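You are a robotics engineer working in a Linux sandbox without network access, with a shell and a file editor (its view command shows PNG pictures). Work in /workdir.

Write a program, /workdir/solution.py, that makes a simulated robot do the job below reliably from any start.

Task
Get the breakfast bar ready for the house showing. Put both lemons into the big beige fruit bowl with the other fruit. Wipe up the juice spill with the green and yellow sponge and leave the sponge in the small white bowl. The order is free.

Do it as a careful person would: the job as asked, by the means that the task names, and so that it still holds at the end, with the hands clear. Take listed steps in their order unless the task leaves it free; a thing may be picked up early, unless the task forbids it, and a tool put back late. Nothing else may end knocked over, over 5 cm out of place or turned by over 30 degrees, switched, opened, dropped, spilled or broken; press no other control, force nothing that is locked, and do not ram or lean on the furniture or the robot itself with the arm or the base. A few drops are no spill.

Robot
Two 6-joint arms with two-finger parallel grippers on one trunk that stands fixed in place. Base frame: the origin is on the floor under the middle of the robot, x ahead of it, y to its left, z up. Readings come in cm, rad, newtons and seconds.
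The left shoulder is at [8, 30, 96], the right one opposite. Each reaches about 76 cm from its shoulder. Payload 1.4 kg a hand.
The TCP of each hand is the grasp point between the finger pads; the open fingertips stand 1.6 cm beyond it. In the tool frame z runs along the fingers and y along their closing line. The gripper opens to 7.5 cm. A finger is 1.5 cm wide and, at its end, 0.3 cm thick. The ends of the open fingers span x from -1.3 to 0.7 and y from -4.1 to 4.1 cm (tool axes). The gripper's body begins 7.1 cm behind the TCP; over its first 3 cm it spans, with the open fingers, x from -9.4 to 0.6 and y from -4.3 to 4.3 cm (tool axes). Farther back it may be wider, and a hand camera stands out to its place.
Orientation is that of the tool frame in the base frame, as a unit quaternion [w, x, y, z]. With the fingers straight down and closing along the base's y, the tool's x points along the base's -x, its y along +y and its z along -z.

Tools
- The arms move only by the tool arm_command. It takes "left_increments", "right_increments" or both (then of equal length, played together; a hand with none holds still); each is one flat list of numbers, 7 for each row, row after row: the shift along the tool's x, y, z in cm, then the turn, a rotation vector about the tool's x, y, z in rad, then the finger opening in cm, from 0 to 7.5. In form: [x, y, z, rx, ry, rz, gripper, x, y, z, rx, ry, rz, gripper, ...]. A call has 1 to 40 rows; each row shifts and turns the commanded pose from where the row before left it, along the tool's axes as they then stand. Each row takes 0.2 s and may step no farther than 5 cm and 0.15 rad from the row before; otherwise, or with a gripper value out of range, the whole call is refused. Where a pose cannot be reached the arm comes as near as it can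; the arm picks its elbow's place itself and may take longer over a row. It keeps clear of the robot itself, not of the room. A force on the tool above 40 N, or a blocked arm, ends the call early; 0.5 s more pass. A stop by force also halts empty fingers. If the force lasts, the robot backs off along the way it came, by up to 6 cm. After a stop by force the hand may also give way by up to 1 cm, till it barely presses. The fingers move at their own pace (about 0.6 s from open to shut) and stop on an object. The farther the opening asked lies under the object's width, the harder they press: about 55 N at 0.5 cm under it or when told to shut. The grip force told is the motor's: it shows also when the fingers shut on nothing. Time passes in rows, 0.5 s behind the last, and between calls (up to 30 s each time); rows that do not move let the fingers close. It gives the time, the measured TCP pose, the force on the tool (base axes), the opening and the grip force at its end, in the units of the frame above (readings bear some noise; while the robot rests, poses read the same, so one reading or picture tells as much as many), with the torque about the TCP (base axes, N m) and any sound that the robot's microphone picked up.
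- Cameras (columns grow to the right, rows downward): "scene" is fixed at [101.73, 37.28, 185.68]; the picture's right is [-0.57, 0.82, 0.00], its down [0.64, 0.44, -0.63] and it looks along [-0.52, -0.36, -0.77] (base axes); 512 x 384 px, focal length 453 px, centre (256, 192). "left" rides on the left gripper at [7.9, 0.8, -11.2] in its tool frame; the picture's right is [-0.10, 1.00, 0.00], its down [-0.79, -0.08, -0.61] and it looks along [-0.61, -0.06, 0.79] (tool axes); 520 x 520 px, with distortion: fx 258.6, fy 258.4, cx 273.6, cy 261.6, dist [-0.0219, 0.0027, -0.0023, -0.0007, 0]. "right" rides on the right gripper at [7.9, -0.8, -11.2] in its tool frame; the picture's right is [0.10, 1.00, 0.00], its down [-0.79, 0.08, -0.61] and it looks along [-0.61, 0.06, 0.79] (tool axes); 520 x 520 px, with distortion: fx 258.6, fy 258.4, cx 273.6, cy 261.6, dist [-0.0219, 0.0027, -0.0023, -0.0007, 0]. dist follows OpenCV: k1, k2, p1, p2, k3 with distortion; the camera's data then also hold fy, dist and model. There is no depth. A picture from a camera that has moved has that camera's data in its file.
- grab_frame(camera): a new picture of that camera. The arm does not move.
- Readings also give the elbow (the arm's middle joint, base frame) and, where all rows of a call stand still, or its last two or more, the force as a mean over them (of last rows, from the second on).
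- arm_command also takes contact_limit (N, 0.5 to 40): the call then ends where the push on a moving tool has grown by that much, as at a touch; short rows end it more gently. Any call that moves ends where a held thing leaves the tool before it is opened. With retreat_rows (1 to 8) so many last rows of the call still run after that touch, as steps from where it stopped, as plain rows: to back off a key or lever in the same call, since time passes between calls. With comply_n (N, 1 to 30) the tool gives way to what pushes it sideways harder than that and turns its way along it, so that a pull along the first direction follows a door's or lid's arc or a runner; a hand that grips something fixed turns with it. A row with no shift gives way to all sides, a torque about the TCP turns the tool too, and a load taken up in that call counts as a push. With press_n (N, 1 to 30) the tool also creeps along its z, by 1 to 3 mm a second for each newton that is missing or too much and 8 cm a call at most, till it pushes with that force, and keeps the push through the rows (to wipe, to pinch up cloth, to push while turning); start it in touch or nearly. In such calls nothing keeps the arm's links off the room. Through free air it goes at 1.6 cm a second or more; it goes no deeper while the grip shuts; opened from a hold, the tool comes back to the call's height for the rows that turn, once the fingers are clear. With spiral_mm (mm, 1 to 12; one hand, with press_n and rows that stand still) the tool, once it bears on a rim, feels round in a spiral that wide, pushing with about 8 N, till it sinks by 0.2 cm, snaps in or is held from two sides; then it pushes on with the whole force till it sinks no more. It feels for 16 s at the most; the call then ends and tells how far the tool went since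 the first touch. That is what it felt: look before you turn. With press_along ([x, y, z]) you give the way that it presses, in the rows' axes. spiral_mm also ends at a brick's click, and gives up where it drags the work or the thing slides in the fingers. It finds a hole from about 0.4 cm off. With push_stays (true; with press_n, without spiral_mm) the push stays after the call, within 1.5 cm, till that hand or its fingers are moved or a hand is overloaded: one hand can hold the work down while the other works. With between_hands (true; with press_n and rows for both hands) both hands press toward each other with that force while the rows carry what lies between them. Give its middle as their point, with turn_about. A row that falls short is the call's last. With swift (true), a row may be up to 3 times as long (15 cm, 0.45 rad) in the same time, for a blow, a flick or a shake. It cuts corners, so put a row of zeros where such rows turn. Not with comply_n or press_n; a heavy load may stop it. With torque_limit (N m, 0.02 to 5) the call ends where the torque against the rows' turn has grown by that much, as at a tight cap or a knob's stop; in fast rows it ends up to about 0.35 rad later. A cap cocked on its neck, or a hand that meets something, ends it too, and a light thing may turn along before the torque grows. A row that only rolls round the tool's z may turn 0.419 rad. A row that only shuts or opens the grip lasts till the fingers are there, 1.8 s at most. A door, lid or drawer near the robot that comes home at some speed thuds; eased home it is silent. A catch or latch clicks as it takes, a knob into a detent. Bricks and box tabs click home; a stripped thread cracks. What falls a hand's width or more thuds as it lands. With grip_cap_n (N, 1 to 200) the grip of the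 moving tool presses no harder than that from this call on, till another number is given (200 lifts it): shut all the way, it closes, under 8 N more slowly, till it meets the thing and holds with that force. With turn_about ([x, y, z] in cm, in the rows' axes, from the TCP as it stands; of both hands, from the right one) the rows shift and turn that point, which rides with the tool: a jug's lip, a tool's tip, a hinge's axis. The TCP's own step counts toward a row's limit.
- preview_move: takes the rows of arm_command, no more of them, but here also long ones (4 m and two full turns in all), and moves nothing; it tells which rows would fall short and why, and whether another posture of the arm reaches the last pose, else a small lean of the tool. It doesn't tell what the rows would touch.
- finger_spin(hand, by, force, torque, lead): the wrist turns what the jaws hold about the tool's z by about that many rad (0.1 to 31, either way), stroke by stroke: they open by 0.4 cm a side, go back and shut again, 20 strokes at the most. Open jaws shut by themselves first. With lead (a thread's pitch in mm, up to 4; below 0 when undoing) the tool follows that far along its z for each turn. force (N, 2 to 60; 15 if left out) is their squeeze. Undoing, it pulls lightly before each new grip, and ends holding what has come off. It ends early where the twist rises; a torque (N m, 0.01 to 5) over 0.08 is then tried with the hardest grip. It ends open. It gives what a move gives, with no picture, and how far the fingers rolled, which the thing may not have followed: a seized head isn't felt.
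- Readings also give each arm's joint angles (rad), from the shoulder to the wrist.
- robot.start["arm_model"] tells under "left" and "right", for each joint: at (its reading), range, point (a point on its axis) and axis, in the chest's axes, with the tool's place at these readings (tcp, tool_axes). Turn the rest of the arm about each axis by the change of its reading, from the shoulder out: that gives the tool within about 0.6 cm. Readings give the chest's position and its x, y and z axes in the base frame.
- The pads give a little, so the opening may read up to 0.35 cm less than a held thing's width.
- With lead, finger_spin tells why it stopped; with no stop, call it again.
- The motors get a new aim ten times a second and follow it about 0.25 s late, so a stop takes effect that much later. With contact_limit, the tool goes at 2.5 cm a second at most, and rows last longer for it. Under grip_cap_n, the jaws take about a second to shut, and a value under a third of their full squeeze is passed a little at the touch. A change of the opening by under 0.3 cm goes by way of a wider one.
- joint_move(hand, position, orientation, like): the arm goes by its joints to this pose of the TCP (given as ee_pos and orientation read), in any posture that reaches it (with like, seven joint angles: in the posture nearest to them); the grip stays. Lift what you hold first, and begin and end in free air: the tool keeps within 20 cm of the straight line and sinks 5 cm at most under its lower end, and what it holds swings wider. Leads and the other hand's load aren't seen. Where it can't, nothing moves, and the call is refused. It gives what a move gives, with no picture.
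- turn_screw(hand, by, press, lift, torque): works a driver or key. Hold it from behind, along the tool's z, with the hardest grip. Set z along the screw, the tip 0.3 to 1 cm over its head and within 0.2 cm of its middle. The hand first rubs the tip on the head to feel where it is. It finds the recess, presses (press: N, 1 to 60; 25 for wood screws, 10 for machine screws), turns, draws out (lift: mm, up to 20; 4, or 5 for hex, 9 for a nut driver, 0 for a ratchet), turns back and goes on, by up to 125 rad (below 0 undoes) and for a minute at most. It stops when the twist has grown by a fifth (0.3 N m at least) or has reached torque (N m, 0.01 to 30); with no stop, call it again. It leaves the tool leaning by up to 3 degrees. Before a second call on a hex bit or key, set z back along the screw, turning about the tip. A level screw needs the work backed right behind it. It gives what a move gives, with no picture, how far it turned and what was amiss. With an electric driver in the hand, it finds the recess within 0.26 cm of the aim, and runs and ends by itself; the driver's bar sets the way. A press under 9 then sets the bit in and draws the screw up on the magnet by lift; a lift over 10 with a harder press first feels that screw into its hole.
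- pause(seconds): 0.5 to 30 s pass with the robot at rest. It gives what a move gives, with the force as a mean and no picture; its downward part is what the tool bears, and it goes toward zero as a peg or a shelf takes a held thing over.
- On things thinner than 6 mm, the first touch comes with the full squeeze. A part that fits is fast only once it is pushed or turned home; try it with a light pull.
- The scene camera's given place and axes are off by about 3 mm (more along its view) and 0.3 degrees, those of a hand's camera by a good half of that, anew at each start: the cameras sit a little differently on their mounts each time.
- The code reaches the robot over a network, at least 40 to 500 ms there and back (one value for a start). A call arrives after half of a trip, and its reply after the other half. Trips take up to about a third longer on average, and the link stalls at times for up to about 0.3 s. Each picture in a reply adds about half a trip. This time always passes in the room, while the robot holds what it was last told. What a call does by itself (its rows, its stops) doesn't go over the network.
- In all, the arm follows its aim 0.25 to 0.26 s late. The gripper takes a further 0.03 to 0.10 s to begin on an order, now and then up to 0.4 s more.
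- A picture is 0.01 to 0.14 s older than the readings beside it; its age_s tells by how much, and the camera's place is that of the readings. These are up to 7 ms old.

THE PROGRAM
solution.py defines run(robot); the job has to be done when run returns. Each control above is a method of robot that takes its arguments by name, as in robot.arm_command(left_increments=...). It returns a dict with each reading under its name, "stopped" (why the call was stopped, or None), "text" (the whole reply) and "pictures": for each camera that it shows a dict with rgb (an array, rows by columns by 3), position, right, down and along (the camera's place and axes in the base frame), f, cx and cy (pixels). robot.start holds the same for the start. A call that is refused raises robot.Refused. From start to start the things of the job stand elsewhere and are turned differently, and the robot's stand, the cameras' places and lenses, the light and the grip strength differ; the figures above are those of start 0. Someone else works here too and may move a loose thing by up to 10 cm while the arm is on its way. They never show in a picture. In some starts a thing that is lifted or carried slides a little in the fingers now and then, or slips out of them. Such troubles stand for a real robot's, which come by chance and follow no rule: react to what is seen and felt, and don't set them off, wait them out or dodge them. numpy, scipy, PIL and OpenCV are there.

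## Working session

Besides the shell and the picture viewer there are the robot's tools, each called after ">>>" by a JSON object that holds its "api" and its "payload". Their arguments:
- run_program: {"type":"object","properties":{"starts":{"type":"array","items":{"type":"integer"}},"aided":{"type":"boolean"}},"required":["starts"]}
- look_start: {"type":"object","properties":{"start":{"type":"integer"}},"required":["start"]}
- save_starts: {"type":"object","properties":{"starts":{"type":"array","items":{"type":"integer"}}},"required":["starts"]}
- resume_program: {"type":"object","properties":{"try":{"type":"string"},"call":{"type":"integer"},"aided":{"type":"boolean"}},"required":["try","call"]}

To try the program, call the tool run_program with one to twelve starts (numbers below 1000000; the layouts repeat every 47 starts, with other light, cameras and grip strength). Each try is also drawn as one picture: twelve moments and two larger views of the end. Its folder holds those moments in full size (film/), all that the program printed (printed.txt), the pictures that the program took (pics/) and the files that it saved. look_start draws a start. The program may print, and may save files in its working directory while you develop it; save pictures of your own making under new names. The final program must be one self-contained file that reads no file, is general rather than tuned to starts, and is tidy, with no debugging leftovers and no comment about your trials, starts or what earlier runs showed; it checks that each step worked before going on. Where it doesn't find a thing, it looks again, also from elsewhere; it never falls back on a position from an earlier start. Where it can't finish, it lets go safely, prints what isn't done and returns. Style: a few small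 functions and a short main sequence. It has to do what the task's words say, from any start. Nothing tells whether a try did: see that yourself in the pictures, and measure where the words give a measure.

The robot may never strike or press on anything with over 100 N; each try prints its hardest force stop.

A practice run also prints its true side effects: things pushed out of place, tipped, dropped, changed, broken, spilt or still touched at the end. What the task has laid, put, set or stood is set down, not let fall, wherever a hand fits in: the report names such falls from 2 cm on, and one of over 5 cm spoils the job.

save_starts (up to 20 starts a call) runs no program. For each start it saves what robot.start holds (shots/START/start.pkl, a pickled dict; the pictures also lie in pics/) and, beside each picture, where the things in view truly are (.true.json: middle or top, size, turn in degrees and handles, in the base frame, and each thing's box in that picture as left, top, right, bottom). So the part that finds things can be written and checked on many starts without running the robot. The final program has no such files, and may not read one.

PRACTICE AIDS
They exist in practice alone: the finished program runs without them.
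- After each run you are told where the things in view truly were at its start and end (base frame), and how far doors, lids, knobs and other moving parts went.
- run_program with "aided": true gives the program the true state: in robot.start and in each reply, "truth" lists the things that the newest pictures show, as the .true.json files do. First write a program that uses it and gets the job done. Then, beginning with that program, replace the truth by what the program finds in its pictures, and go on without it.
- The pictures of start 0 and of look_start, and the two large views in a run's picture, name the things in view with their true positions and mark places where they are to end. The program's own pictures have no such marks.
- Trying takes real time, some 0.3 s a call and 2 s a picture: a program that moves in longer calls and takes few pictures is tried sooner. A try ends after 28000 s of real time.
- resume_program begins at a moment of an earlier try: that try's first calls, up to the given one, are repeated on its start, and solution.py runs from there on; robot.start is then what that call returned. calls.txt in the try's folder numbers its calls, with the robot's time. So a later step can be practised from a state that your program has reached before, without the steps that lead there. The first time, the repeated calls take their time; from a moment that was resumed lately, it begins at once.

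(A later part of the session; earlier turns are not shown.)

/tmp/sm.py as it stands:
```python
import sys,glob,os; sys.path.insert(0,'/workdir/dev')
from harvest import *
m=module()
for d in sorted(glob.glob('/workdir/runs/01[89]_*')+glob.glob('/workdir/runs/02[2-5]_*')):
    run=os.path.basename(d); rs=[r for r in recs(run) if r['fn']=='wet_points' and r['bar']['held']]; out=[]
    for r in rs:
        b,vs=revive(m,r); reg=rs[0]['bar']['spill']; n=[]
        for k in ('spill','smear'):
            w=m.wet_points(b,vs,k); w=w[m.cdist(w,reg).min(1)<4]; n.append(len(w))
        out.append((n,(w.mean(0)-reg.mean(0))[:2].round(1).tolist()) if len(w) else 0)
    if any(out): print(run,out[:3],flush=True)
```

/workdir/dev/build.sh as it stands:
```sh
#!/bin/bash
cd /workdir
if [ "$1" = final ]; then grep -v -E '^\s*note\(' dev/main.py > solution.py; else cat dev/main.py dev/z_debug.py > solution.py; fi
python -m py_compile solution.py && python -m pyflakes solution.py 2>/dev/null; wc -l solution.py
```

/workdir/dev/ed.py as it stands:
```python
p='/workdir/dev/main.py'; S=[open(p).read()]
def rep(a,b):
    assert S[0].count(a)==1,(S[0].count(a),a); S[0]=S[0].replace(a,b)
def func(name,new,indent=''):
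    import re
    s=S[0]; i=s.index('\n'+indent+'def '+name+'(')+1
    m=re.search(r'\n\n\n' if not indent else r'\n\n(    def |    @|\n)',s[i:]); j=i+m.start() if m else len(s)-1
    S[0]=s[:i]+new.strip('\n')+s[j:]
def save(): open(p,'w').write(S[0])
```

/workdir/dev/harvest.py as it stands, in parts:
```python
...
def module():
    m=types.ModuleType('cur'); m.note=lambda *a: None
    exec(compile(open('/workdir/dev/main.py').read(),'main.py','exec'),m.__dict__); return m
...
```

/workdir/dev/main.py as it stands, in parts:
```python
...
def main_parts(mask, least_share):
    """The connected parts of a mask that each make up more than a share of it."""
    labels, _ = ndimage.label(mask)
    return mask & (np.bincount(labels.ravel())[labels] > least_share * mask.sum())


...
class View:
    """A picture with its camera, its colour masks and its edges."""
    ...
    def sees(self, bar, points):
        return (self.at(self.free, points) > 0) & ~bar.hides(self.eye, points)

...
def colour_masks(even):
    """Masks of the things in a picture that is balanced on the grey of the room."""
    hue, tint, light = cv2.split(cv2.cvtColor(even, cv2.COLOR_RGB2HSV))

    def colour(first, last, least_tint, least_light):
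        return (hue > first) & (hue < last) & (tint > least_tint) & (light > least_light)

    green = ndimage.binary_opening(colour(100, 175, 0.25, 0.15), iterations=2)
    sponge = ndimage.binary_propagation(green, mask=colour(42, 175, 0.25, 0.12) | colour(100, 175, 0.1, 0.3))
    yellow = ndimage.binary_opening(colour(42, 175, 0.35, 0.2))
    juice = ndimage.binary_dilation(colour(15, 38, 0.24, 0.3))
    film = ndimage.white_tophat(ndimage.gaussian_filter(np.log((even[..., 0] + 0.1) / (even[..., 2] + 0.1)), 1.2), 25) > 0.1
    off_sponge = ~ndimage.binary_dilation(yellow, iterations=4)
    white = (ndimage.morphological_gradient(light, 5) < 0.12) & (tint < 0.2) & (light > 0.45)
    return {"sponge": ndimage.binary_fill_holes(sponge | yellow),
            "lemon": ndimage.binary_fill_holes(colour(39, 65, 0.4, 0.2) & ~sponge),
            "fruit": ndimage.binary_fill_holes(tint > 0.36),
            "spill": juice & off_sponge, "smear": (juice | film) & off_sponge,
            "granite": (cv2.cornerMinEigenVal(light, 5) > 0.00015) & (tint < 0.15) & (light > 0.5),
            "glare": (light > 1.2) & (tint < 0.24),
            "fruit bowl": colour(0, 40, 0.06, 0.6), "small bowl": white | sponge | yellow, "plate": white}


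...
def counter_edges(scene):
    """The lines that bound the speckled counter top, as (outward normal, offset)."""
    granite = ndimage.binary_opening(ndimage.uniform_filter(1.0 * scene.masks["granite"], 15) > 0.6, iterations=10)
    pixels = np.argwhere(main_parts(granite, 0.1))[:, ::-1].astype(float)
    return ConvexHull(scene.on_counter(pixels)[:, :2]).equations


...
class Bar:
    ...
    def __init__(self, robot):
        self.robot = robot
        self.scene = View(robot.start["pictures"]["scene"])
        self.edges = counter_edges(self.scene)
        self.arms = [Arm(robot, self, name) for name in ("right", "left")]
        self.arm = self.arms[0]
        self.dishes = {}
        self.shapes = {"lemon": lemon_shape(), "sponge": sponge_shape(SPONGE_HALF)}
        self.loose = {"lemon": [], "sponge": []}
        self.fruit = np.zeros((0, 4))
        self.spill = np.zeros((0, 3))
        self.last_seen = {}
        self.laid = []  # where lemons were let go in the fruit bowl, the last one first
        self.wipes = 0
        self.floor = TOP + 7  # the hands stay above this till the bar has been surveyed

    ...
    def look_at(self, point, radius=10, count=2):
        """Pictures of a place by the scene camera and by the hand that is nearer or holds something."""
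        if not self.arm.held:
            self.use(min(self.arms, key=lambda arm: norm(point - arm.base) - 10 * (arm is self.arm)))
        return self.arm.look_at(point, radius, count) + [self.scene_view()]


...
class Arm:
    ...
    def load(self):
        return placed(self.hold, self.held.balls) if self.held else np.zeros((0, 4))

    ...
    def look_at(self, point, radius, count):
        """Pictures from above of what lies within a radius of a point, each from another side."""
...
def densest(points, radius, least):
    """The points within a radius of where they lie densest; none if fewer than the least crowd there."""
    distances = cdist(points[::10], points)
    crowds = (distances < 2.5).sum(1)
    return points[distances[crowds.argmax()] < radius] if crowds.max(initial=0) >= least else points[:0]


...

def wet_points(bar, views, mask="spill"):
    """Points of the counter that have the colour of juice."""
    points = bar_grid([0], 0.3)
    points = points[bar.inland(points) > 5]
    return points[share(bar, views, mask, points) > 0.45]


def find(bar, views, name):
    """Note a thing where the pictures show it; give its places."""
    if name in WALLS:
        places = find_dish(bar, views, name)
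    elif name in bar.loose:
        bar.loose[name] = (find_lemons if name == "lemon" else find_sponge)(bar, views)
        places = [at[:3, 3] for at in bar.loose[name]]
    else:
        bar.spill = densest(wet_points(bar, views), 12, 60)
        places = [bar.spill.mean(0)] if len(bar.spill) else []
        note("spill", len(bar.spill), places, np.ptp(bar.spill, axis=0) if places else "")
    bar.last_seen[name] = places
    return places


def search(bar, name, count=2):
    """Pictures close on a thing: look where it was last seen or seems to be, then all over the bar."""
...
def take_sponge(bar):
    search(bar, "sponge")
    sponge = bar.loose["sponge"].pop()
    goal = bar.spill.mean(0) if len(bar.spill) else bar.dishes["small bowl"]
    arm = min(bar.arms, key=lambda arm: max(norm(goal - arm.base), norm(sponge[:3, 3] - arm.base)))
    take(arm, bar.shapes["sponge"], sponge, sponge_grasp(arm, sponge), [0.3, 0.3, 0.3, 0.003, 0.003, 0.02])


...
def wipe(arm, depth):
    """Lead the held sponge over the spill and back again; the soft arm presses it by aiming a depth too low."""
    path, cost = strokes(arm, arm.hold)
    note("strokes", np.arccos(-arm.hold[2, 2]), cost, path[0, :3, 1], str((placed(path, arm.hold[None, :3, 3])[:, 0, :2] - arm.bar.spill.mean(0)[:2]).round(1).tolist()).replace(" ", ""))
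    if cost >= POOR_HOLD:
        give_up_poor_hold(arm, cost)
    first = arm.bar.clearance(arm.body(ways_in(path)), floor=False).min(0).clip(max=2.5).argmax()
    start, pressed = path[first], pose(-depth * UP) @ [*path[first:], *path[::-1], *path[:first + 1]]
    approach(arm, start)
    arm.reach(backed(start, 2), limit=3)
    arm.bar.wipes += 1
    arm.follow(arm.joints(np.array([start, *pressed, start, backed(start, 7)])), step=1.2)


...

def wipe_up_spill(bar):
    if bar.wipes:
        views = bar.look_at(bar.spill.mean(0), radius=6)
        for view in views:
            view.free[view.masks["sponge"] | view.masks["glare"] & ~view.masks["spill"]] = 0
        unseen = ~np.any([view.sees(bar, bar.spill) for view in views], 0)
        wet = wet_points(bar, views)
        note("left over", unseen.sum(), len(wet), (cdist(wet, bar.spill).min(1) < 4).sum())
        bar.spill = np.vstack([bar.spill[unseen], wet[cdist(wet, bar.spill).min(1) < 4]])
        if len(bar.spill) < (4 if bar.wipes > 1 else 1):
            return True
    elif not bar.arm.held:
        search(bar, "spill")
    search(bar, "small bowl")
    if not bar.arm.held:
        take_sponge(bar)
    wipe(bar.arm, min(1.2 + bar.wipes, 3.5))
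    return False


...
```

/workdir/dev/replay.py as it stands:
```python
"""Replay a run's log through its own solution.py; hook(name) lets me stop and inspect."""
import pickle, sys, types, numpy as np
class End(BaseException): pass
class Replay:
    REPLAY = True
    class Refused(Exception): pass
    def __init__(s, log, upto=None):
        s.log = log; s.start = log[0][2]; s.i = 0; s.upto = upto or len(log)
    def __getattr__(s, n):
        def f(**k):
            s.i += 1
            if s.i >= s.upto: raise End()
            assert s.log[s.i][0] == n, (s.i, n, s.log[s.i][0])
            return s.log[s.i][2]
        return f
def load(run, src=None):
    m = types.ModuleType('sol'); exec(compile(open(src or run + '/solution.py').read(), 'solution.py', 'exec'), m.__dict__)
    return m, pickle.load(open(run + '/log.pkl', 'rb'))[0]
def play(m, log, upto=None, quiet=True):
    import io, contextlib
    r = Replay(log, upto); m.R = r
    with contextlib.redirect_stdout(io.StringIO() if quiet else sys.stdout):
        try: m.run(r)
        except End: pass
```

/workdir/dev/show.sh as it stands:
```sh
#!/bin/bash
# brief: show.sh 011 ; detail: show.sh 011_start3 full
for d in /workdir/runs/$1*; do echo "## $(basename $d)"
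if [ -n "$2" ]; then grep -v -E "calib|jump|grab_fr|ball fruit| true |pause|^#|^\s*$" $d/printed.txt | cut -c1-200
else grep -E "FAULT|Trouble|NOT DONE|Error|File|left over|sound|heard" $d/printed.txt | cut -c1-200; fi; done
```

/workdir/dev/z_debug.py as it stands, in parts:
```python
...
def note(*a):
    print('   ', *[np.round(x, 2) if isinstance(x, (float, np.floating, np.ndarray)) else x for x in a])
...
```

```bash
cd /workdir/dev; cat > /tmp/e.py <<'E'
from ed import *
rep('''    film = ndimage.white_tophat(ndimage.gaussian_filter(np.log((even[..., 0] + 0.1) / (even[..., 2] + 0.1)), 1.2), 25) > 0.1
''','''    warmth = ndimage.gaussian_filter(np.log((even[..., 0] + 0.1) / (even[..., 2] + 0.1)), 1.2)
    film = (warmth > 0.12) & (ndimage.white_tophat(warmth, 25) > 0.1)
''')
rep("        self.wipes = 0\n","        self.wiped = []  # the spill as it was before each wipe\n")
rep("    arm.bar.wipes += 1\n","    arm.bar.wiped.append(arm.bar.spill)\n")
func('wipe_up_spill','''
def wipe_up_spill(bar):
    if bar.wiped:
        bar.spill = juice_left(bar)
        if len(bar.spill) < (4 if len(bar.wiped) > 1 else 1):
            return True
    elif not bar.arm.held:
        search(bar, "spill")
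    search(bar, "small bowl")
    if not bar.arm.held:
        take_sponge(bar)
    wipe(bar.arm, min(1.2 + len(bar.wiped), 3.5))
    return False
''')
rep('''def find(bar, views, name):''','''def juice_left(bar):
    """Points about the wiped spill that still look wet or can't be seen; at first even a faint smear counts."""
    wiped = np.vstack(bar.wiped)
    views = bar.look_at(wiped.mean(0), radius=6)
    for view in views:
        view.free[view.masks["sponge"] | view.masks["glare"] & ~view.masks["spill"]] = 0
    unseen = ~np.any([view.sees(bar, bar.spill) for view in views], 0)
    wet = wet_points(bar, views, "smear" if len(bar.wiped) <= 3 else "spill")
    note("left over", unseen.sum(), len(wet), (cdist(wet, wiped).min(1) < 4).sum())
    return np.vstack([bar.spill[unseen], wet[cdist(wet, wiped).min(1) < 4]])


def find(bar, views, name):''')
rep('def wet_points(bar, views, mask="spill"):','def wet_points(bar, views, mask):')
rep('densest(wet_points(bar, views), 12, 60)','densest(wet_points(bar, views, name), 12, 60)')
save()
E
PYTHONPATH=. python /tmp/e.py; ./build.sh; time python /tmp/sm.py
```

```text
1225 solution.py
018_start61 [([25, 43], [-0.3, 4.8]), 0]
019_start760474 [([29, 39], [0.2, 4.7]), 0]
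023_start202 [([39, 53], [-0.4, 4.8]), 0]
024_start20 [([23, 60], [0.6, 0.3]), ([0, 18], [-0.6, -7.1])]
024_start27 [([418, 454], [1.2, 0.6]), ([384, 414], [1.2, 1.2]), ([377, 397], [1.2, 1.2])]
025_start114 [([83, 96], [0.4, 1.4]), ([54, 61], [0.9, 4.0]), 0]
025_start67 [([29, 36], [-0.6, -6.9]), 0]
025_start72 [([18, 22], [-0.5, -6.3]), 0]
real	1m9.851s
user	1m10.907s
sys	0m14.520s
```

>>> {"api": "run_program", "payload": {"starts": [20,67,114,161,202,72,61,74]}}

```text
start 20: the program ran to its end; ended at 591 s after 250 calls; force stops 0; side effects: none; picture: runs/026_start20/film.png
truly, at the start (base frame, cm): lemon middle [55.2, 33.7, 96.2], turned 63.0 degrees; fruit bowl middle [67.0, 1.0, 100.5], turned 90.0 degrees; lemon middle [64.5, 31.8, 95.8], turned 140.0 degrees; sponge middle [53.0, -23.0, 94.1]; cereal bowl middle [50.8, -35.9, 95.9], turned 97.0 degrees; side plate middle [61.0, 31.0, 93.5], turned 90.0 degrees; orange middle [59.2, -5.5, 101.8], turned 22.0 degrees; orange middle [62.8, 10.1, 101.6], turned -53.0 degrees; apple middle [59.3, 3.7, 100.0], turned -152.0 degrees; orange middle [65.9, 5.4, 97.7], turned 90.0 degrees
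truly, at the end (base frame, cm): lemon middle [54.9, -0.5, 103.2], turned 65.0 degrees; fruit bowl middle [67.0, 1.0, 100.5], turned 90.0 degrees; lemon middle [56.6, 7.7, 104.6], turned 133.0 degrees; sponge middle [51.0, -35.8, 96.6]; cereal bowl middle [50.8, -35.9, 95.9], turned 97.0 degrees; side plate middle [61.0, 31.0, 93.5], turned 90.0 degrees; orange middle [62.9, 10.1, 101.6], turned -52.0 degrees; orange middle [59.2, -5.6, 101.7], turned 23.0 degrees

start 67: the program ran to its end; ended at 512 s after 233 calls; force stops 0; side effects: lemon was let fall 2 cm into its place; picture: runs/026_start67/film.png
truly, at the start (base frame, cm): lemon middle [55.2, 33.7, 96.2], turned 63.0 degrees; fruit bowl middle [67.0, 1.0, 100.5], turned 90.0 degrees; lemon middle [64.5, 31.8, 95.8], turned 140.0 degrees; sponge middle [53.0, -23.0, 94.1]; cereal bowl middle [50.8, -35.9, 95.9], turned 97.0 degrees; side plate middle [61.0, 31.0, 93.5], turned 90.0 degrees; orange middle [59.2, -5.5, 101.8], turned 22.0 degrees; orange middle [62.8, 10.1, 101.6], turned -53.0 degrees; apple middle [59.3, 3.7, 100.0], turned -152.0 degrees; orange middle [65.9, 5.4, 97.7], turned 90.0 degrees
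truly, at the end (base frame, cm): lemon middle [55.3, -0.6, 102.4], turned 48.0 degrees; fruit bowl middle [67.0, 1.0, 100.5], turned 90.0 degrees; lemon middle [56.9, 7.8, 104.2], turned 142.0 degrees; sponge middle [50.9, -35.9, 96.5]; cereal bowl middle [50.8, -35.9, 95.9], turned 97.0 degrees; side plate middle [61.0, 31.0, 93.5], turned 90.0 degrees; orange middle [63.3, 10.2, 101.6], turned -47.0 degrees; orange middle [59.6, -5.8, 101.7], turned 21.0 degrees

start 114: the program ran to its end; ended at 526 s after 230 calls; force stops 0; side effects: lemon was let fall 2 cm into its place; picture: runs/026_start114/film.png
truly, at the start (base frame, cm): lemon middle [55.2, 33.7, 96.2], turned 63.0 degrees; fruit bowl middle [67.0, 1.0, 100.5], turned 90.0 degrees; lemon middle [64.5, 31.8, 95.8], turned 140.0 degrees; sponge middle [53.0, -23.0, 94.1]; cereal bowl middle [50.8, -35.9, 95.9], turned 97.0 degrees; side plate middle [61.0, 31.0, 93.5], turned 90.0 degrees; orange middle [59.2, -5.5, 101.8], turned 22.0 degrees; orange middle [62.8, 10.1, 101.6], turned -53.0 degrees; apple middle [59.3, 3.7, 100.0], turned -152.0 degrees; orange middle [65.9, 5.4, 97.7], turned 90.0 degrees; orange middle [63.5, -1.5, 97.5], turned 132.0 degrees
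truly, at the end (base frame, cm): lemon middle [56.6, 8.3, 104.4], turned 68.0 degrees; fruit bowl middle [67.0, 1.0, 100.5], turned 90.0 degrees; lemon middle [55.0, -0.4, 102.9], turned 132.0 degrees; sponge middle [50.9, -35.8, 96.5]; cereal bowl middle [50.8, -35.9, 95.9], turned 97.0 degrees; side plate middle [61.0, 31.0, 93.5], turned 90.0 degrees; orange middle [63.1, 10.3, 101.6], turned -49.0 degrees; orange middle [59.2, -5.6, 101.7], turned 21.0 degrees

start 161: the program ran to its end; ended at 2118 s after 688 calls; force stops 0; side effects: sponge was laid on the spill, not wiped over it; picture: runs/026_start161/film.png
truly, at the start (base frame, cm): lemon middle [55.2, 33.7, 96.2], turned 63.0 degrees; fruit bowl middle [67.0, 1.0, 100.5], turned 90.0 degrees; lemon middle [64.5, 31.8, 95.8], turned 140.0 degrees; sponge middle [53.0, -23.0, 94.1]; cereal bowl middle [50.8, -35.9, 95.9], turned 97.0 degrees; side plate middle [61.0, 31.0, 93.5], turned 90.0 degrees; orange middle [59.2, -5.5, 101.8], turned 22.0 degrees; orange middle [62.8, 10.1, 101.6], turned -53.0 degrees; apple middle [59.3, 3.7, 100.0], turned -152.0 degrees; orange middle [65.9, 5.4, 97.7], turned 90.0 degrees; orange middle [63.5, -1.5, 97.5], turned 132.0 degrees
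truly, at the end (base frame, cm): lemon middle [56.4, 8.0, 104.4], turned 54.0 degrees; fruit bowl middle [67.0, 1.0, 100.5], turned 90.0 degrees; lemon middle [62.5, 13.7, 106.4], turned 112.0 degrees; sponge middle [53.0, -23.0, 94.1]; cereal bowl middle [50.8, -35.9, 95.9], turned 97.0 degrees; side plate middle [61.0, 31.0, 93.5], turned 90.0 degrees; orange middle [62.9, 10.1, 101.6], turned -52.0 degrees; orange middle [59.1, -5.5, 101.8], turned 22.0 degrees

start 202: the program ran to its end; ended at 416 s after 203 calls; force stops 0; side effects: lemon was let fall 2 cm into its place; picture: runs/026_start202/film.png
truly, at the start (base frame, cm): lemon middle [55.2, 33.7, 96.2], turned 63.0 degrees; fruit bowl middle [67.0, 1.0, 100.5], turned 90.0 degrees; lemon middle [64.5, 31.8, 95.8], turned 140.0 degrees; sponge middle [53.9, -24.8, 94.1]; cereal bowl middle [51.9, -38.6, 95.9], turned -12.0 degrees; side plate middle [61.0, 31.0, 93.5], turned 90.0 degrees; orange middle [59.2, -5.5, 101.8], turned 22.0 degrees; orange middle [62.8, 10.1, 101.6], turned -53.0 degrees; apple middle [59.3, 3.7, 100.0], turned -152.0 degrees; orange middle [65.9, 5.4, 97.7], turned 90.0 degrees; orange middle [63.5, -1.5, 97.5], turned 132.0 degrees
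truly, at the end (base frame, cm): lemon middle [56.5, 8.4, 104.2], turned 52.0 degrees; fruit bowl middle [67.0, 1.0, 100.5], turned 90.0 degrees; lemon middle [60.4, 12.9, 106.5], turned 23.0 degrees; sponge middle [52.0, -38.6, 96.5]; cereal bowl middle [51.9, -38.6, 95.9], turned -12.0 degrees; side plate middle [61.0, 31.0, 93.5], turned 90.0 degrees; orange middle [59.2, -5.5, 101.8], turned 21.0 degrees; orange middle [63.1, 10.2, 101.6], turned -50.0 degrees

start 72: the program ran to its end; ended at 414 s after 202 calls; force stops 0; side effects: none; picture: runs/026_start72/film.png
truly, at the start (base frame, cm): lemon middle [55.2, 33.7, 96.2], turned 63.0 degrees; fruit bowl middle [67.0, 1.0, 100.5], turned 90.0 degrees; lemon middle [64.5, 31.8, 95.8], turned 140.0 degrees; sponge middle [50.1, -24.6, 94.1]; cereal bowl middle [55.6, -40.6, 95.9], turned -87.0 degrees; side plate middle [61.0, 31.0, 93.5], turned 90.0 degrees; orange middle [59.2, -5.5, 101.8], turned 22.0 degrees; orange middle [62.8, 10.1, 101.6], turned -53.0 degrees; apple middle [59.3, 3.7, 100.0], turned -152.0 degrees; orange middle [65.9, 5.4, 97.7], turned 90.0 degrees; orange middle [63.5, -1.5, 97.5], turned 132.0 degrees
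truly, at the end (base frame, cm): lemon middle [56.4, 7.9, 104.6], turned 75.0 degrees; fruit bowl middle [67.0, 1.0, 100.5], turned 90.0 degrees; lemon middle [60.4, 13.0, 106.6], turned 72.0 degrees; sponge middle [55.8, -40.5, 96.5]; cereal bowl middle [55.6, -40.6, 95.9], turned -87.0 degrees; side plate middle [61.0, 31.0, 93.5], turned 90.0 degrees; orange middle [62.9, 10.1, 101.6], turned -52.0 degrees; orange middle [59.2, -5.5, 101.8], turned 22.0 degrees; apple middle [59.3, 3.8, 100.0], turned -152.0 degrees

start 61: the program ran to its end; ended at 462 s after 207 calls; force stops 0; side effects: lemon was let fall 2 cm into its place; picture: runs/026_start61/film.png
truly, at the start (base frame, cm): lemon middle [55.2, 33.7, 96.2], turned 63.0 degrees; fruit bowl middle [67.0, 1.0, 100.5], turned 90.0 degrees; lemon middle [64.5, 31.8, 95.8], turned 140.0 degrees; sponge middle [53.9, -24.8, 94.1]; cereal bowl middle [51.9, -38.6, 95.9], turned -12.0 degrees; side plate middle [61.0, 31.0, 93.5], turned 90.0 degrees; orange middle [59.2, -5.5, 101.8], turned 22.0 degrees; orange middle [62.8, 10.1, 101.6], turned -53.0 degrees; apple middle [59.3, 3.7, 100.0], turned -152.0 degrees; orange middle [65.9, 5.4, 97.7], turned 90.0 degrees; orange middle [63.5, -1.5, 97.5], turned 132.0 degrees
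truly, at the end (base frame, cm): lemon middle [56.4, 8.1, 104.3], turned 58.0 degrees; fruit bowl middle [67.0, 1.0, 100.5], turned 90.0 degrees; lemon middle [61.4, 13.5, 106.5], turned -115.0 degrees; sponge middle [52.1, -38.6, 96.6]; cereal bowl middle [51.9, -38.6, 95.9], turned -12.0 degrees; side plate middle [61.0, 31.0, 93.5], turned 90.0 degrees; orange middle [63.0, 10.2, 101.6], turned -50.0 degrees; orange middle [59.1, -5.5, 101.8], turned 22.0 degrees

start 74: the program ran to its end; ended at 623 s after 254 calls; force stops 0; side effects: none; picture: runs/026_start74/film.png
truly, at the start (base frame, cm): lemon middle [55.2, 43.7, 96.2], turned 63.0 degrees; fruit bowl middle [67.0, 11.0, 100.5], turned 90.0 degrees; lemon middle [64.5, 41.8, 95.8], turned 140.0 degrees; sponge middle [52.6, -16.7, 94.1]; cereal bowl middle [59.0, -36.7, 95.9], turned 77.0 degrees; side plate middle [61.0, 41.0, 93.5], turned 90.0 degrees
truly, at the end (base frame, cm): lemon middle [56.9, 18.3, 104.5], turned 34.0 degrees; fruit bowl middle [67.0, 11.0, 100.5], turned 90.0 degrees; lemon middle [61.9, 23.7, 106.6], turned 74.0 degrees; sponge middle [59.1, -36.7, 96.5]; cereal bowl middle [59.0, -36.7, 95.9], turned 77.0 degrees; side plate middle [61.0, 41.0, 93.5], turned 90.0 degrees; orange middle [63.1, 20.2, 101.6], turned -51.0 degrees; apple middle [59.4, 13.8, 100.0], turned -153.0 degrees; orange middle [66.0, 15.4, 97.7], turned 88.0 degrees; orange middle [59.1, 4.5, 101.8], turned 22.0 degrees
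```

```bash
cd /workdir; dev/show.sh 026; dev/show.sh 026_start161 full | awk '/wipe_up_spill/{f=1} f' | head -90
```

```text
## 026_start114
    left over 0 9 8
    left over 0 0 0
## 026_start161
Trouble: no spill is to be seen
Trouble: no spill is to be seen
Trouble: no spill is to be seen
Trouble: there is no way to grip the sponge
Trouble: there is no way to grip the sponge
Trouble: there is no way to grip the sponge
Trouble: there is no way to grip the sponge
Trouble: there is no way to grip the sponge
Trouble: there is no way to grip the sponge
Trouble: there is no way to grip the sponge
Trouble: there is no way to grip the sponge
Trouble: there is no way to grip the sponge
Trouble: there is no way to grip the sponge
Trouble: there is no way to grip the sponge
Trouble: there is no way to grip the sponge
NOT DONE: spill wiped up
NOT DONE: sponge in the small bowl
## 026_start20
    left over 0 87 87
    left over 0 38 38
    left over 0 6 0
## 026_start202
    left over 0 4 0
## 026_start61
    left over 0 0 0
## 026_start67
    left over 0 28 28
    left over 0 0 0
## 026_start72
    left over 0 0 0
## 026_start74
Trouble: the spill cannot be reached with this hold
    left over 0 0 0
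    ===== wipe_up_spill
    look [34.61 56.52 92.5 ] side [-0.29 -0.54  0.79] -0.79
    look [34.61 56.52 92.5 ] side [-0.63  0.06  0.78] -0.78
    spill 1053 [array([36.79, 33.37, 92.5 ])] [ 8.1 22.8  0. ]
    look [36.79 33.37 92.5 ] side [-0.51  0.32  0.8 ] -0.8
    look [36.79 33.37 92.5 ] side [-0.56 -0.26  0.79] -0.77
    spill 661 [array([ 66.39, -24.58,  92.5 ])] [8.1 9.9 0. ]
    look [ 66.39 -24.58  92.5 ] side [-0.65  0.24  0.72] -0.72
    look [ 66.39 -24.58  92.5 ] side [-0.35 -0.26  0.9 ] -0.71
    spill 1496 [array([34.57, 56.27, 92.5 ])] [11.1 17.4  0. ]
    look [34.57 56.27 92.5 ] side [-0.29 -0.54  0.79] -0.79
    look [34.57 56.27 92.5 ] side [-0.63  0.06  0.78] -0.78
    spill 1106 [array([36.78, 33.13, 92.5 ])] [ 7.5 23.4  0. ]
    look [36.78 33.13 92.5 ] side [-0.51  0.32  0.8 ] -0.8
    look [36.78 33.13 92.5 ] side [-0.56 -0.26  0.79] -0.77
    spill 669 [array([ 66.39, -24.58,  92.5 ])] [ 8.1 10.2  0. ]
    look [ 66.39 -24.58  92.5 ] side [-0.65  0.24  0.72] -0.72
    look [ 66.39 -24.58  92.5 ] side [-0.35 -0.26  0.9 ] -0.71
    spill 1862 [array([34.86, 53.44, 92.5 ])] [11.1 22.5  0. ]
    look [48.  25.  92.5] side [-0.49 -0.15  0.86] -0.48
    look [48.  25.  92.5] side [-0.9  -0.07  0.42] -0.42
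    spill 869 [array([37.26, 37.14, 92.5 ])] [ 6.9 22.8  0. ]
    look [37.26 37.14 92.5 ] side [-0.38 -0.47  0.8 ] -0.8
    look [37.26 37.14 92.5 ] side [-0.61  0.07  0.79] -0.77
    spill 1491 [array([34.74, 55.72, 92.5 ])] [10.8 18.9  0. ]
    look [48.  50.  92.5] side [-0.59  0.05  0.8 ] -0.8
    look [48.  50.  92.5] side [-0.27 -0.54  0.8 ] -0.8
    spill 1234 [array([33.07, 62.03, 92.5 ])] [12.  19.8  0. ]
    look [33.07 62.03 92.5 ] side [-0.11 -0.59  0.8 ] -0.8
    look [33.07 62.03 92.5 ] side [-0.56 -0.2   0.8 ] -0.8
    spill 1656 [array([36.37, 40.42, 92.5 ])] [ 9.3 23.4  0. ]
    look [36.37 40.42 92.5 ] side [-0.44  0.31  0.85] -0.85
    look [36.37 40.42 92.5 ] side [-0.49 -0.38  0.79] -0.79
    spill 671 [array([ 66.29, -24.52,  92.5 ])] [8.1 9.9 0. ]
    look [48.   0.  92.5] side [-0.58  0.34  0.74] -0.74
    look [48.   0.  92.5] side [-0.68 -0.27  0.68] -0.68
    spill 627 [array([ 66.44, -24.73,  92.5 ])] [ 7.8 10.5  0. ]
    look [68.  25.  92.5] side [-0.39  0.07  0.92] -0.36
    look [68.  25.  92.5] side [-0.76 -0.26  0.59] -0.03
    spill 1911 [array([35.06, 54.56, 92.5 ])] [12.3 21.6  0. ]
    look [68.  50.  92.5] side [-0.5  -0.06  0.86] -0.68
    look [68.  50.  92.5] side [-0.37 -0.72  0.59] -0.59
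    spill 1731 [array([35.1 , 57.11, 92.5 ])] [12.6 22.5  0. ]
    look [68.   0.  92.5] side [-0.76 -0.11  0.64] 0.48
    look [68.   0.  92.5] side [-0.44  0.74  0.51] 0.43
    spill 1605 [array([34.78, 56.37, 92.5 ])] [10.8 17.1  0. ]
    look [ 48.  -25.   92.5] side [-0.26  0.34  0.91] -0.72
    look [ 48.  -25.   92.5] side [-0.38 -0.29  0.88] -0.51
    spill 1629 [array([34.79, 53.64, 92.5 ])] [11.1 21.   0. ]
    look [ 48.  -50.   92.5] side [-0.61  0.07  0.79] -0.79
    look [ 48.  -50.   92.5] side [-0.17  0.19  0.97] -0.62
    spill 1820 [array([34.83, 54.18, 92.5 ])] [11.1 21.6  0. ]
    look [ 68.  -50.   92.5] side [-0.53  0.16  0.83] -0.65
    look [ 68.  -50.   92.5] side [-0.72 -0.37  0.59] -0.59
    spill 1685 [array([34.77, 54.23, 92.5 ])] [11.1 20.7  0. ]
Trouble: no spill is to be seen
    ===== wipe_up_spill
    look [34.77 54.23 92.5 ] side [-0.32 -0.53  0.79] -0.79
    look [34.77 54.23 92.5 ] side [-0.62  0.09  0.78] -0.78
    spill 941 [array([36.98, 31.04, 92.5 ])] [ 8.4 22.8  0. ]
    look [36.98 31.04 92.5 ] side [-0.44  0.45  0.78] -0.78
    look [36.98 31.04 92.5 ] side [-0.57 -0.22  0.79] -0.79
    spill 672 [array([ 66.37, -24.54,  92.5 ])] [8.1 9.9 0. ]
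    look [ 66.37 -24.54  92.5 ] side [-0.65  0.24  0.72] -0.72
    look [ 66.37 -24.54  92.5 ] side [-0.35 -0.26  0.9 ] -0.71
    spill 1641 [array([34.7 , 55.07, 92.5 ])] [11.1 19.2  0. ]
    look [34.7  55.07 92.5 ] side [-0.31 -0.53  0.79] -0.79
    look [34.7  55.07 92.5 ] side [-0.62  0.07  0.78] -0.78
    spill 994 [array([36.86, 32.33, 92.5 ])] [ 8.1 23.1  0. ]
    look [36.86 32.33 92.5 ] side [-0.45  0.43  0.78] -0.78
    look [36.86 32.33 92.5 ] side [-0.57 -0.24  0.79] -0.79
    spill 687 [array([ 66.34, -24.6 ,  92.5 ])] [8.1 9.9 0. ]
    look [ 66.34 -24.6   92.5 ] side [-0.65  0.24  0.72] -0.72
    look [ 66.34 -24.6   92.5 ] side [-0.35 -0.26  0.9 ] -0.71
    spill 1687 [array([34.7 , 54.15, 92.5 ])] [11.1 21.   0. ]
    look [ 48.  -25.   92.5] side [-0.2  -0.04  0.98] -0.6
    look [ 48.  -25.   92.5] side [-0.53  0.44  0.72] -0.53
    spill 1155 [array([35.46, 57.54, 92.5 ])] [11.1 19.2  0. ]
    look [ 48.  -50.   92.5] side [-0.59 -0.05  0.8 ] -0.8
    look [ 48.  -50.   92.5] side [-0.17  0.19  0.97] -0.65
    spill 1835 [array([34.8 , 54.05, 92.5 ])] [11.1 21.6  0. ]
    look [48.   0.  92.5] side [-0.17 -0.58  0.8 ] -0.8
    look [48.   0.  92.5] side [-0.66 -0.24  0.71] -0.71
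    spill 833 [array([32.47, 57.68, 92.5 ])] [ 6.6 16.8  0. ]
    look [32.47 57.68 92.5 ] side [-0.48 -0.36  0.8 ] -0.8
    look [32.47 57.68 92.5 ] side [-0.53  0.31  0.79] -0.79
    spill 667 [array([ 66.28, -24.52,  92.5 ])] [8.1 9.9 0. ]
    look [ 68.  -50.   92.5] side [-0.5   0.06  0.86] -0.68
    look [ 68.  -50.   92.5] side [-0.37  0.72  0.59] -0.59
    spill 1572 [array([34.62, 55.13, 92.5 ])] [11.1 18.3  0. ]
```

View /workdir/runs/026_start161/film.png

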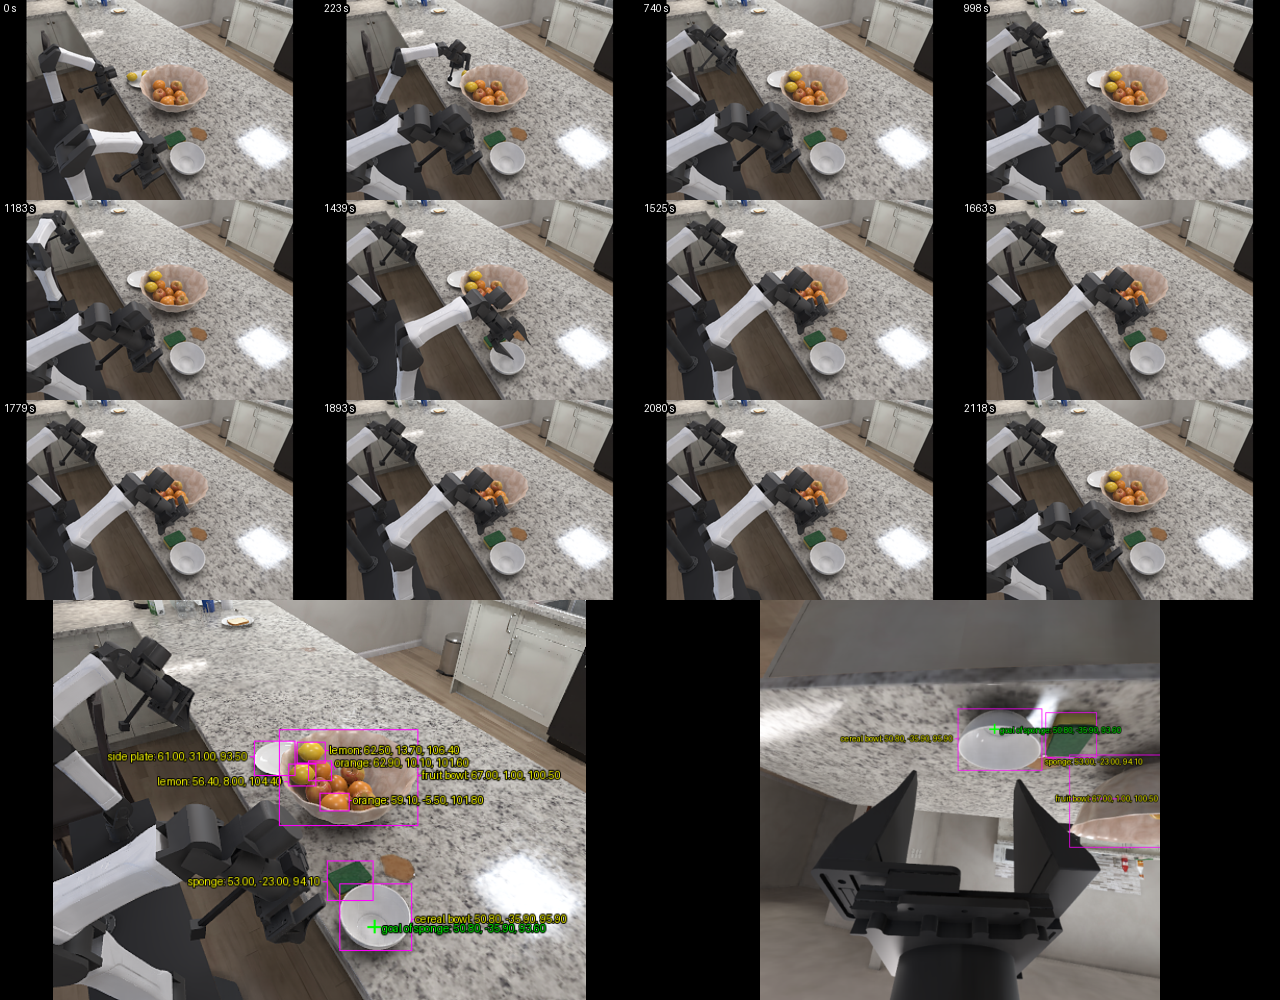

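```bash
cd /workdir/dev; cat harvest.py; cat > /tmp/ce.py <<'E'
import sys,glob,os,pickle; sys.path.insert(0,'/workdir/dev')
from harvest import *
from scipy import ndimage
import cv2
m=module()
log,REC=pickle.load(open('/workdir/runs/026_start161/log.pkl','rb'))
v=m.View(log[0][2]['pictures']['scene'])
g=ndimage.binary_opening(ndimage.uniform_filter(1.0 * v.masks["granite"], 15) > 0.6, iterations=10)
g2=m.main_parts(g,0.1)
a=v.rgb.copy(); a[v.masks['granite']]=(0,255,0)
b=v.rgb.copy(); b[g2]=(b[g2]*0.5+[0,127,0]).astype(np.uint8)
cv2.imwrite('/tmp/m.png',np.hstack([v.rgb,a,b])[...,::-1])
print(m.counter_edges(v).round(2))
E
python /tmp/ce.py; ls /workdir/shots | wc -l
```

```text
"""Replay a run and store the inputs of the finders for offline work."""
import sys; sys.path.insert(0,'/workdir/dev')
from replay import *
import copy, time
def harvest(run):
    m,log=load('/workdir/runs/'+run)
    rec=[]; B=[]
    init=m.Bar.__init__
    def bi(s,r): init(s,r); B.append(s)
    m.Bar.__init__=bi
    vi=m.View.__init__
    def v_init(s,p): vi(s,p); s.call=m.R.i; s.picture=p
    m.View.__init__=v_init
    def snap():
        b=B[0]; return dict(dishes=dict(b.dishes),edges=b.edges,fruit=b.fruit.copy(),spill=b.spill.copy(),held=b.arm.held and b.arm.held.name,tool=b.arm.tool(),loose=copy.deepcopy(b.loose),truth=log[m.R.i][2].get('truth'),call=m.R.i)
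    def sv(vs): return [dict(picture=v.picture,pose=v.pose.copy(),free=np.packbits(v.free),call=v.call) for v in vs]
    def wrap(name,vi):
        f0=getattr(m,name)
        def f(*a,**k):
            s=snap(); r=f0(*a,**k)
            rec.append(dict(fn=name,views=sv(a[vi]),args=[getattr(x,'name',x) for x in a[vi+1:]],result=r,bar=s,fruit=B[0].fruit.copy(),run=run)); return r
        setattr(m,name,f)
    for n,i in (('find_rim',0),('fit_outline',1),('find_lemons',1),('find_sponge',1),('wet_points',1),('find_fruit',1)): wrap(n,i)
    play(m,log)
    pickle.dump(rec,open('/workdir/runs/'+run+'/rec.pkl','wb'))
    print(run,len(rec),m.R.i,len(log))
def module():
    m=types.ModuleType('cur'); m.note=lambda *a: None
    exec(compile(open('/workdir/dev/main.py').read(),'main.py','exec'),m.__dict__); return m
def revive(m,r):
    b=m.Bar.__new__(m.Bar); b.__dict__.update(copy.deepcopy(r['bar'])); vs=[]; b.shapes={'lemon':m.lemon_shape(),'sponge':m.sponge_shape(m.SPONGE_HALF)}
    for d in r['views']:
        v=m.View(d['picture']); v.pose=d['pose']; v.free=np.unpackbits(d['free']).reshape(v.free.shape); v.call=d['call']; vs.append(v)
    return b,vs
def recs(run): return pickle.load(open('/workdir/runs/'+run+'/log.pkl','rb'))[1]
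def logs(run): return pickle.load(open('/workdir/runs/'+run+'/log.pkl','rb'))[0]
def overlay(m,v,mask,pts=None):
    import cv2
    im=v.rgb.copy(); M=v.masks[mask]
    im[M&~m.ndimage.binary_erosion(M)]=(255,0,255)
    im[v.free==0]=im[v.free==0]*0.6
    if pts is not None:
        for p in v.project(np.reshape(pts,(-1,3))): cv2.circle(im,p.clip(-9,999).astype(int).tolist(),1,(0,0,255),-1)
    out=np.zeros((520,520,3),np.uint8); out[:im.shape[0],:im.shape[1]]=im
    cv2.putText(out,str(v.call),(5,15),0,0.5,(0,255,255)); return out
def sheet(ims,cols,size=400,path='/tmp/m.png'):
    import cv2
    ims=[cv2.resize(i,(size,size),interpolation=cv2.INTER_AREA) for i in ims]
    ims+=[0*ims[0]]*(-len(ims)%cols)
    cv2.imwrite(path,np.vstack([np.hstack(ims[i:i+cols]) for i in range(0,len(ims),cols)])[...,::-1])
np.set_printoptions(precision=2,suppress=True,linewidth=200)
if __name__=='__main__':
    for r in sys.argv[1:]: harvest(r)
[[   1.      0.   -139.16]
 [  -0.49   -0.87  -20.85]
 [   0.49    0.87 -252.72]
 [  -0.99   -0.16   33.73]
 [  -0.97   -0.24   29.24]
 [   1.     -0.03 -136.1 ]
 [   0.93   -0.36 -135.89]
 [   0.06   -1.    -71.58]
 [   0.55   -0.84  -99.88]
 [  -1.      0.04  -11.39]
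 [  -0.95    0.3   -80.35]]
20
```

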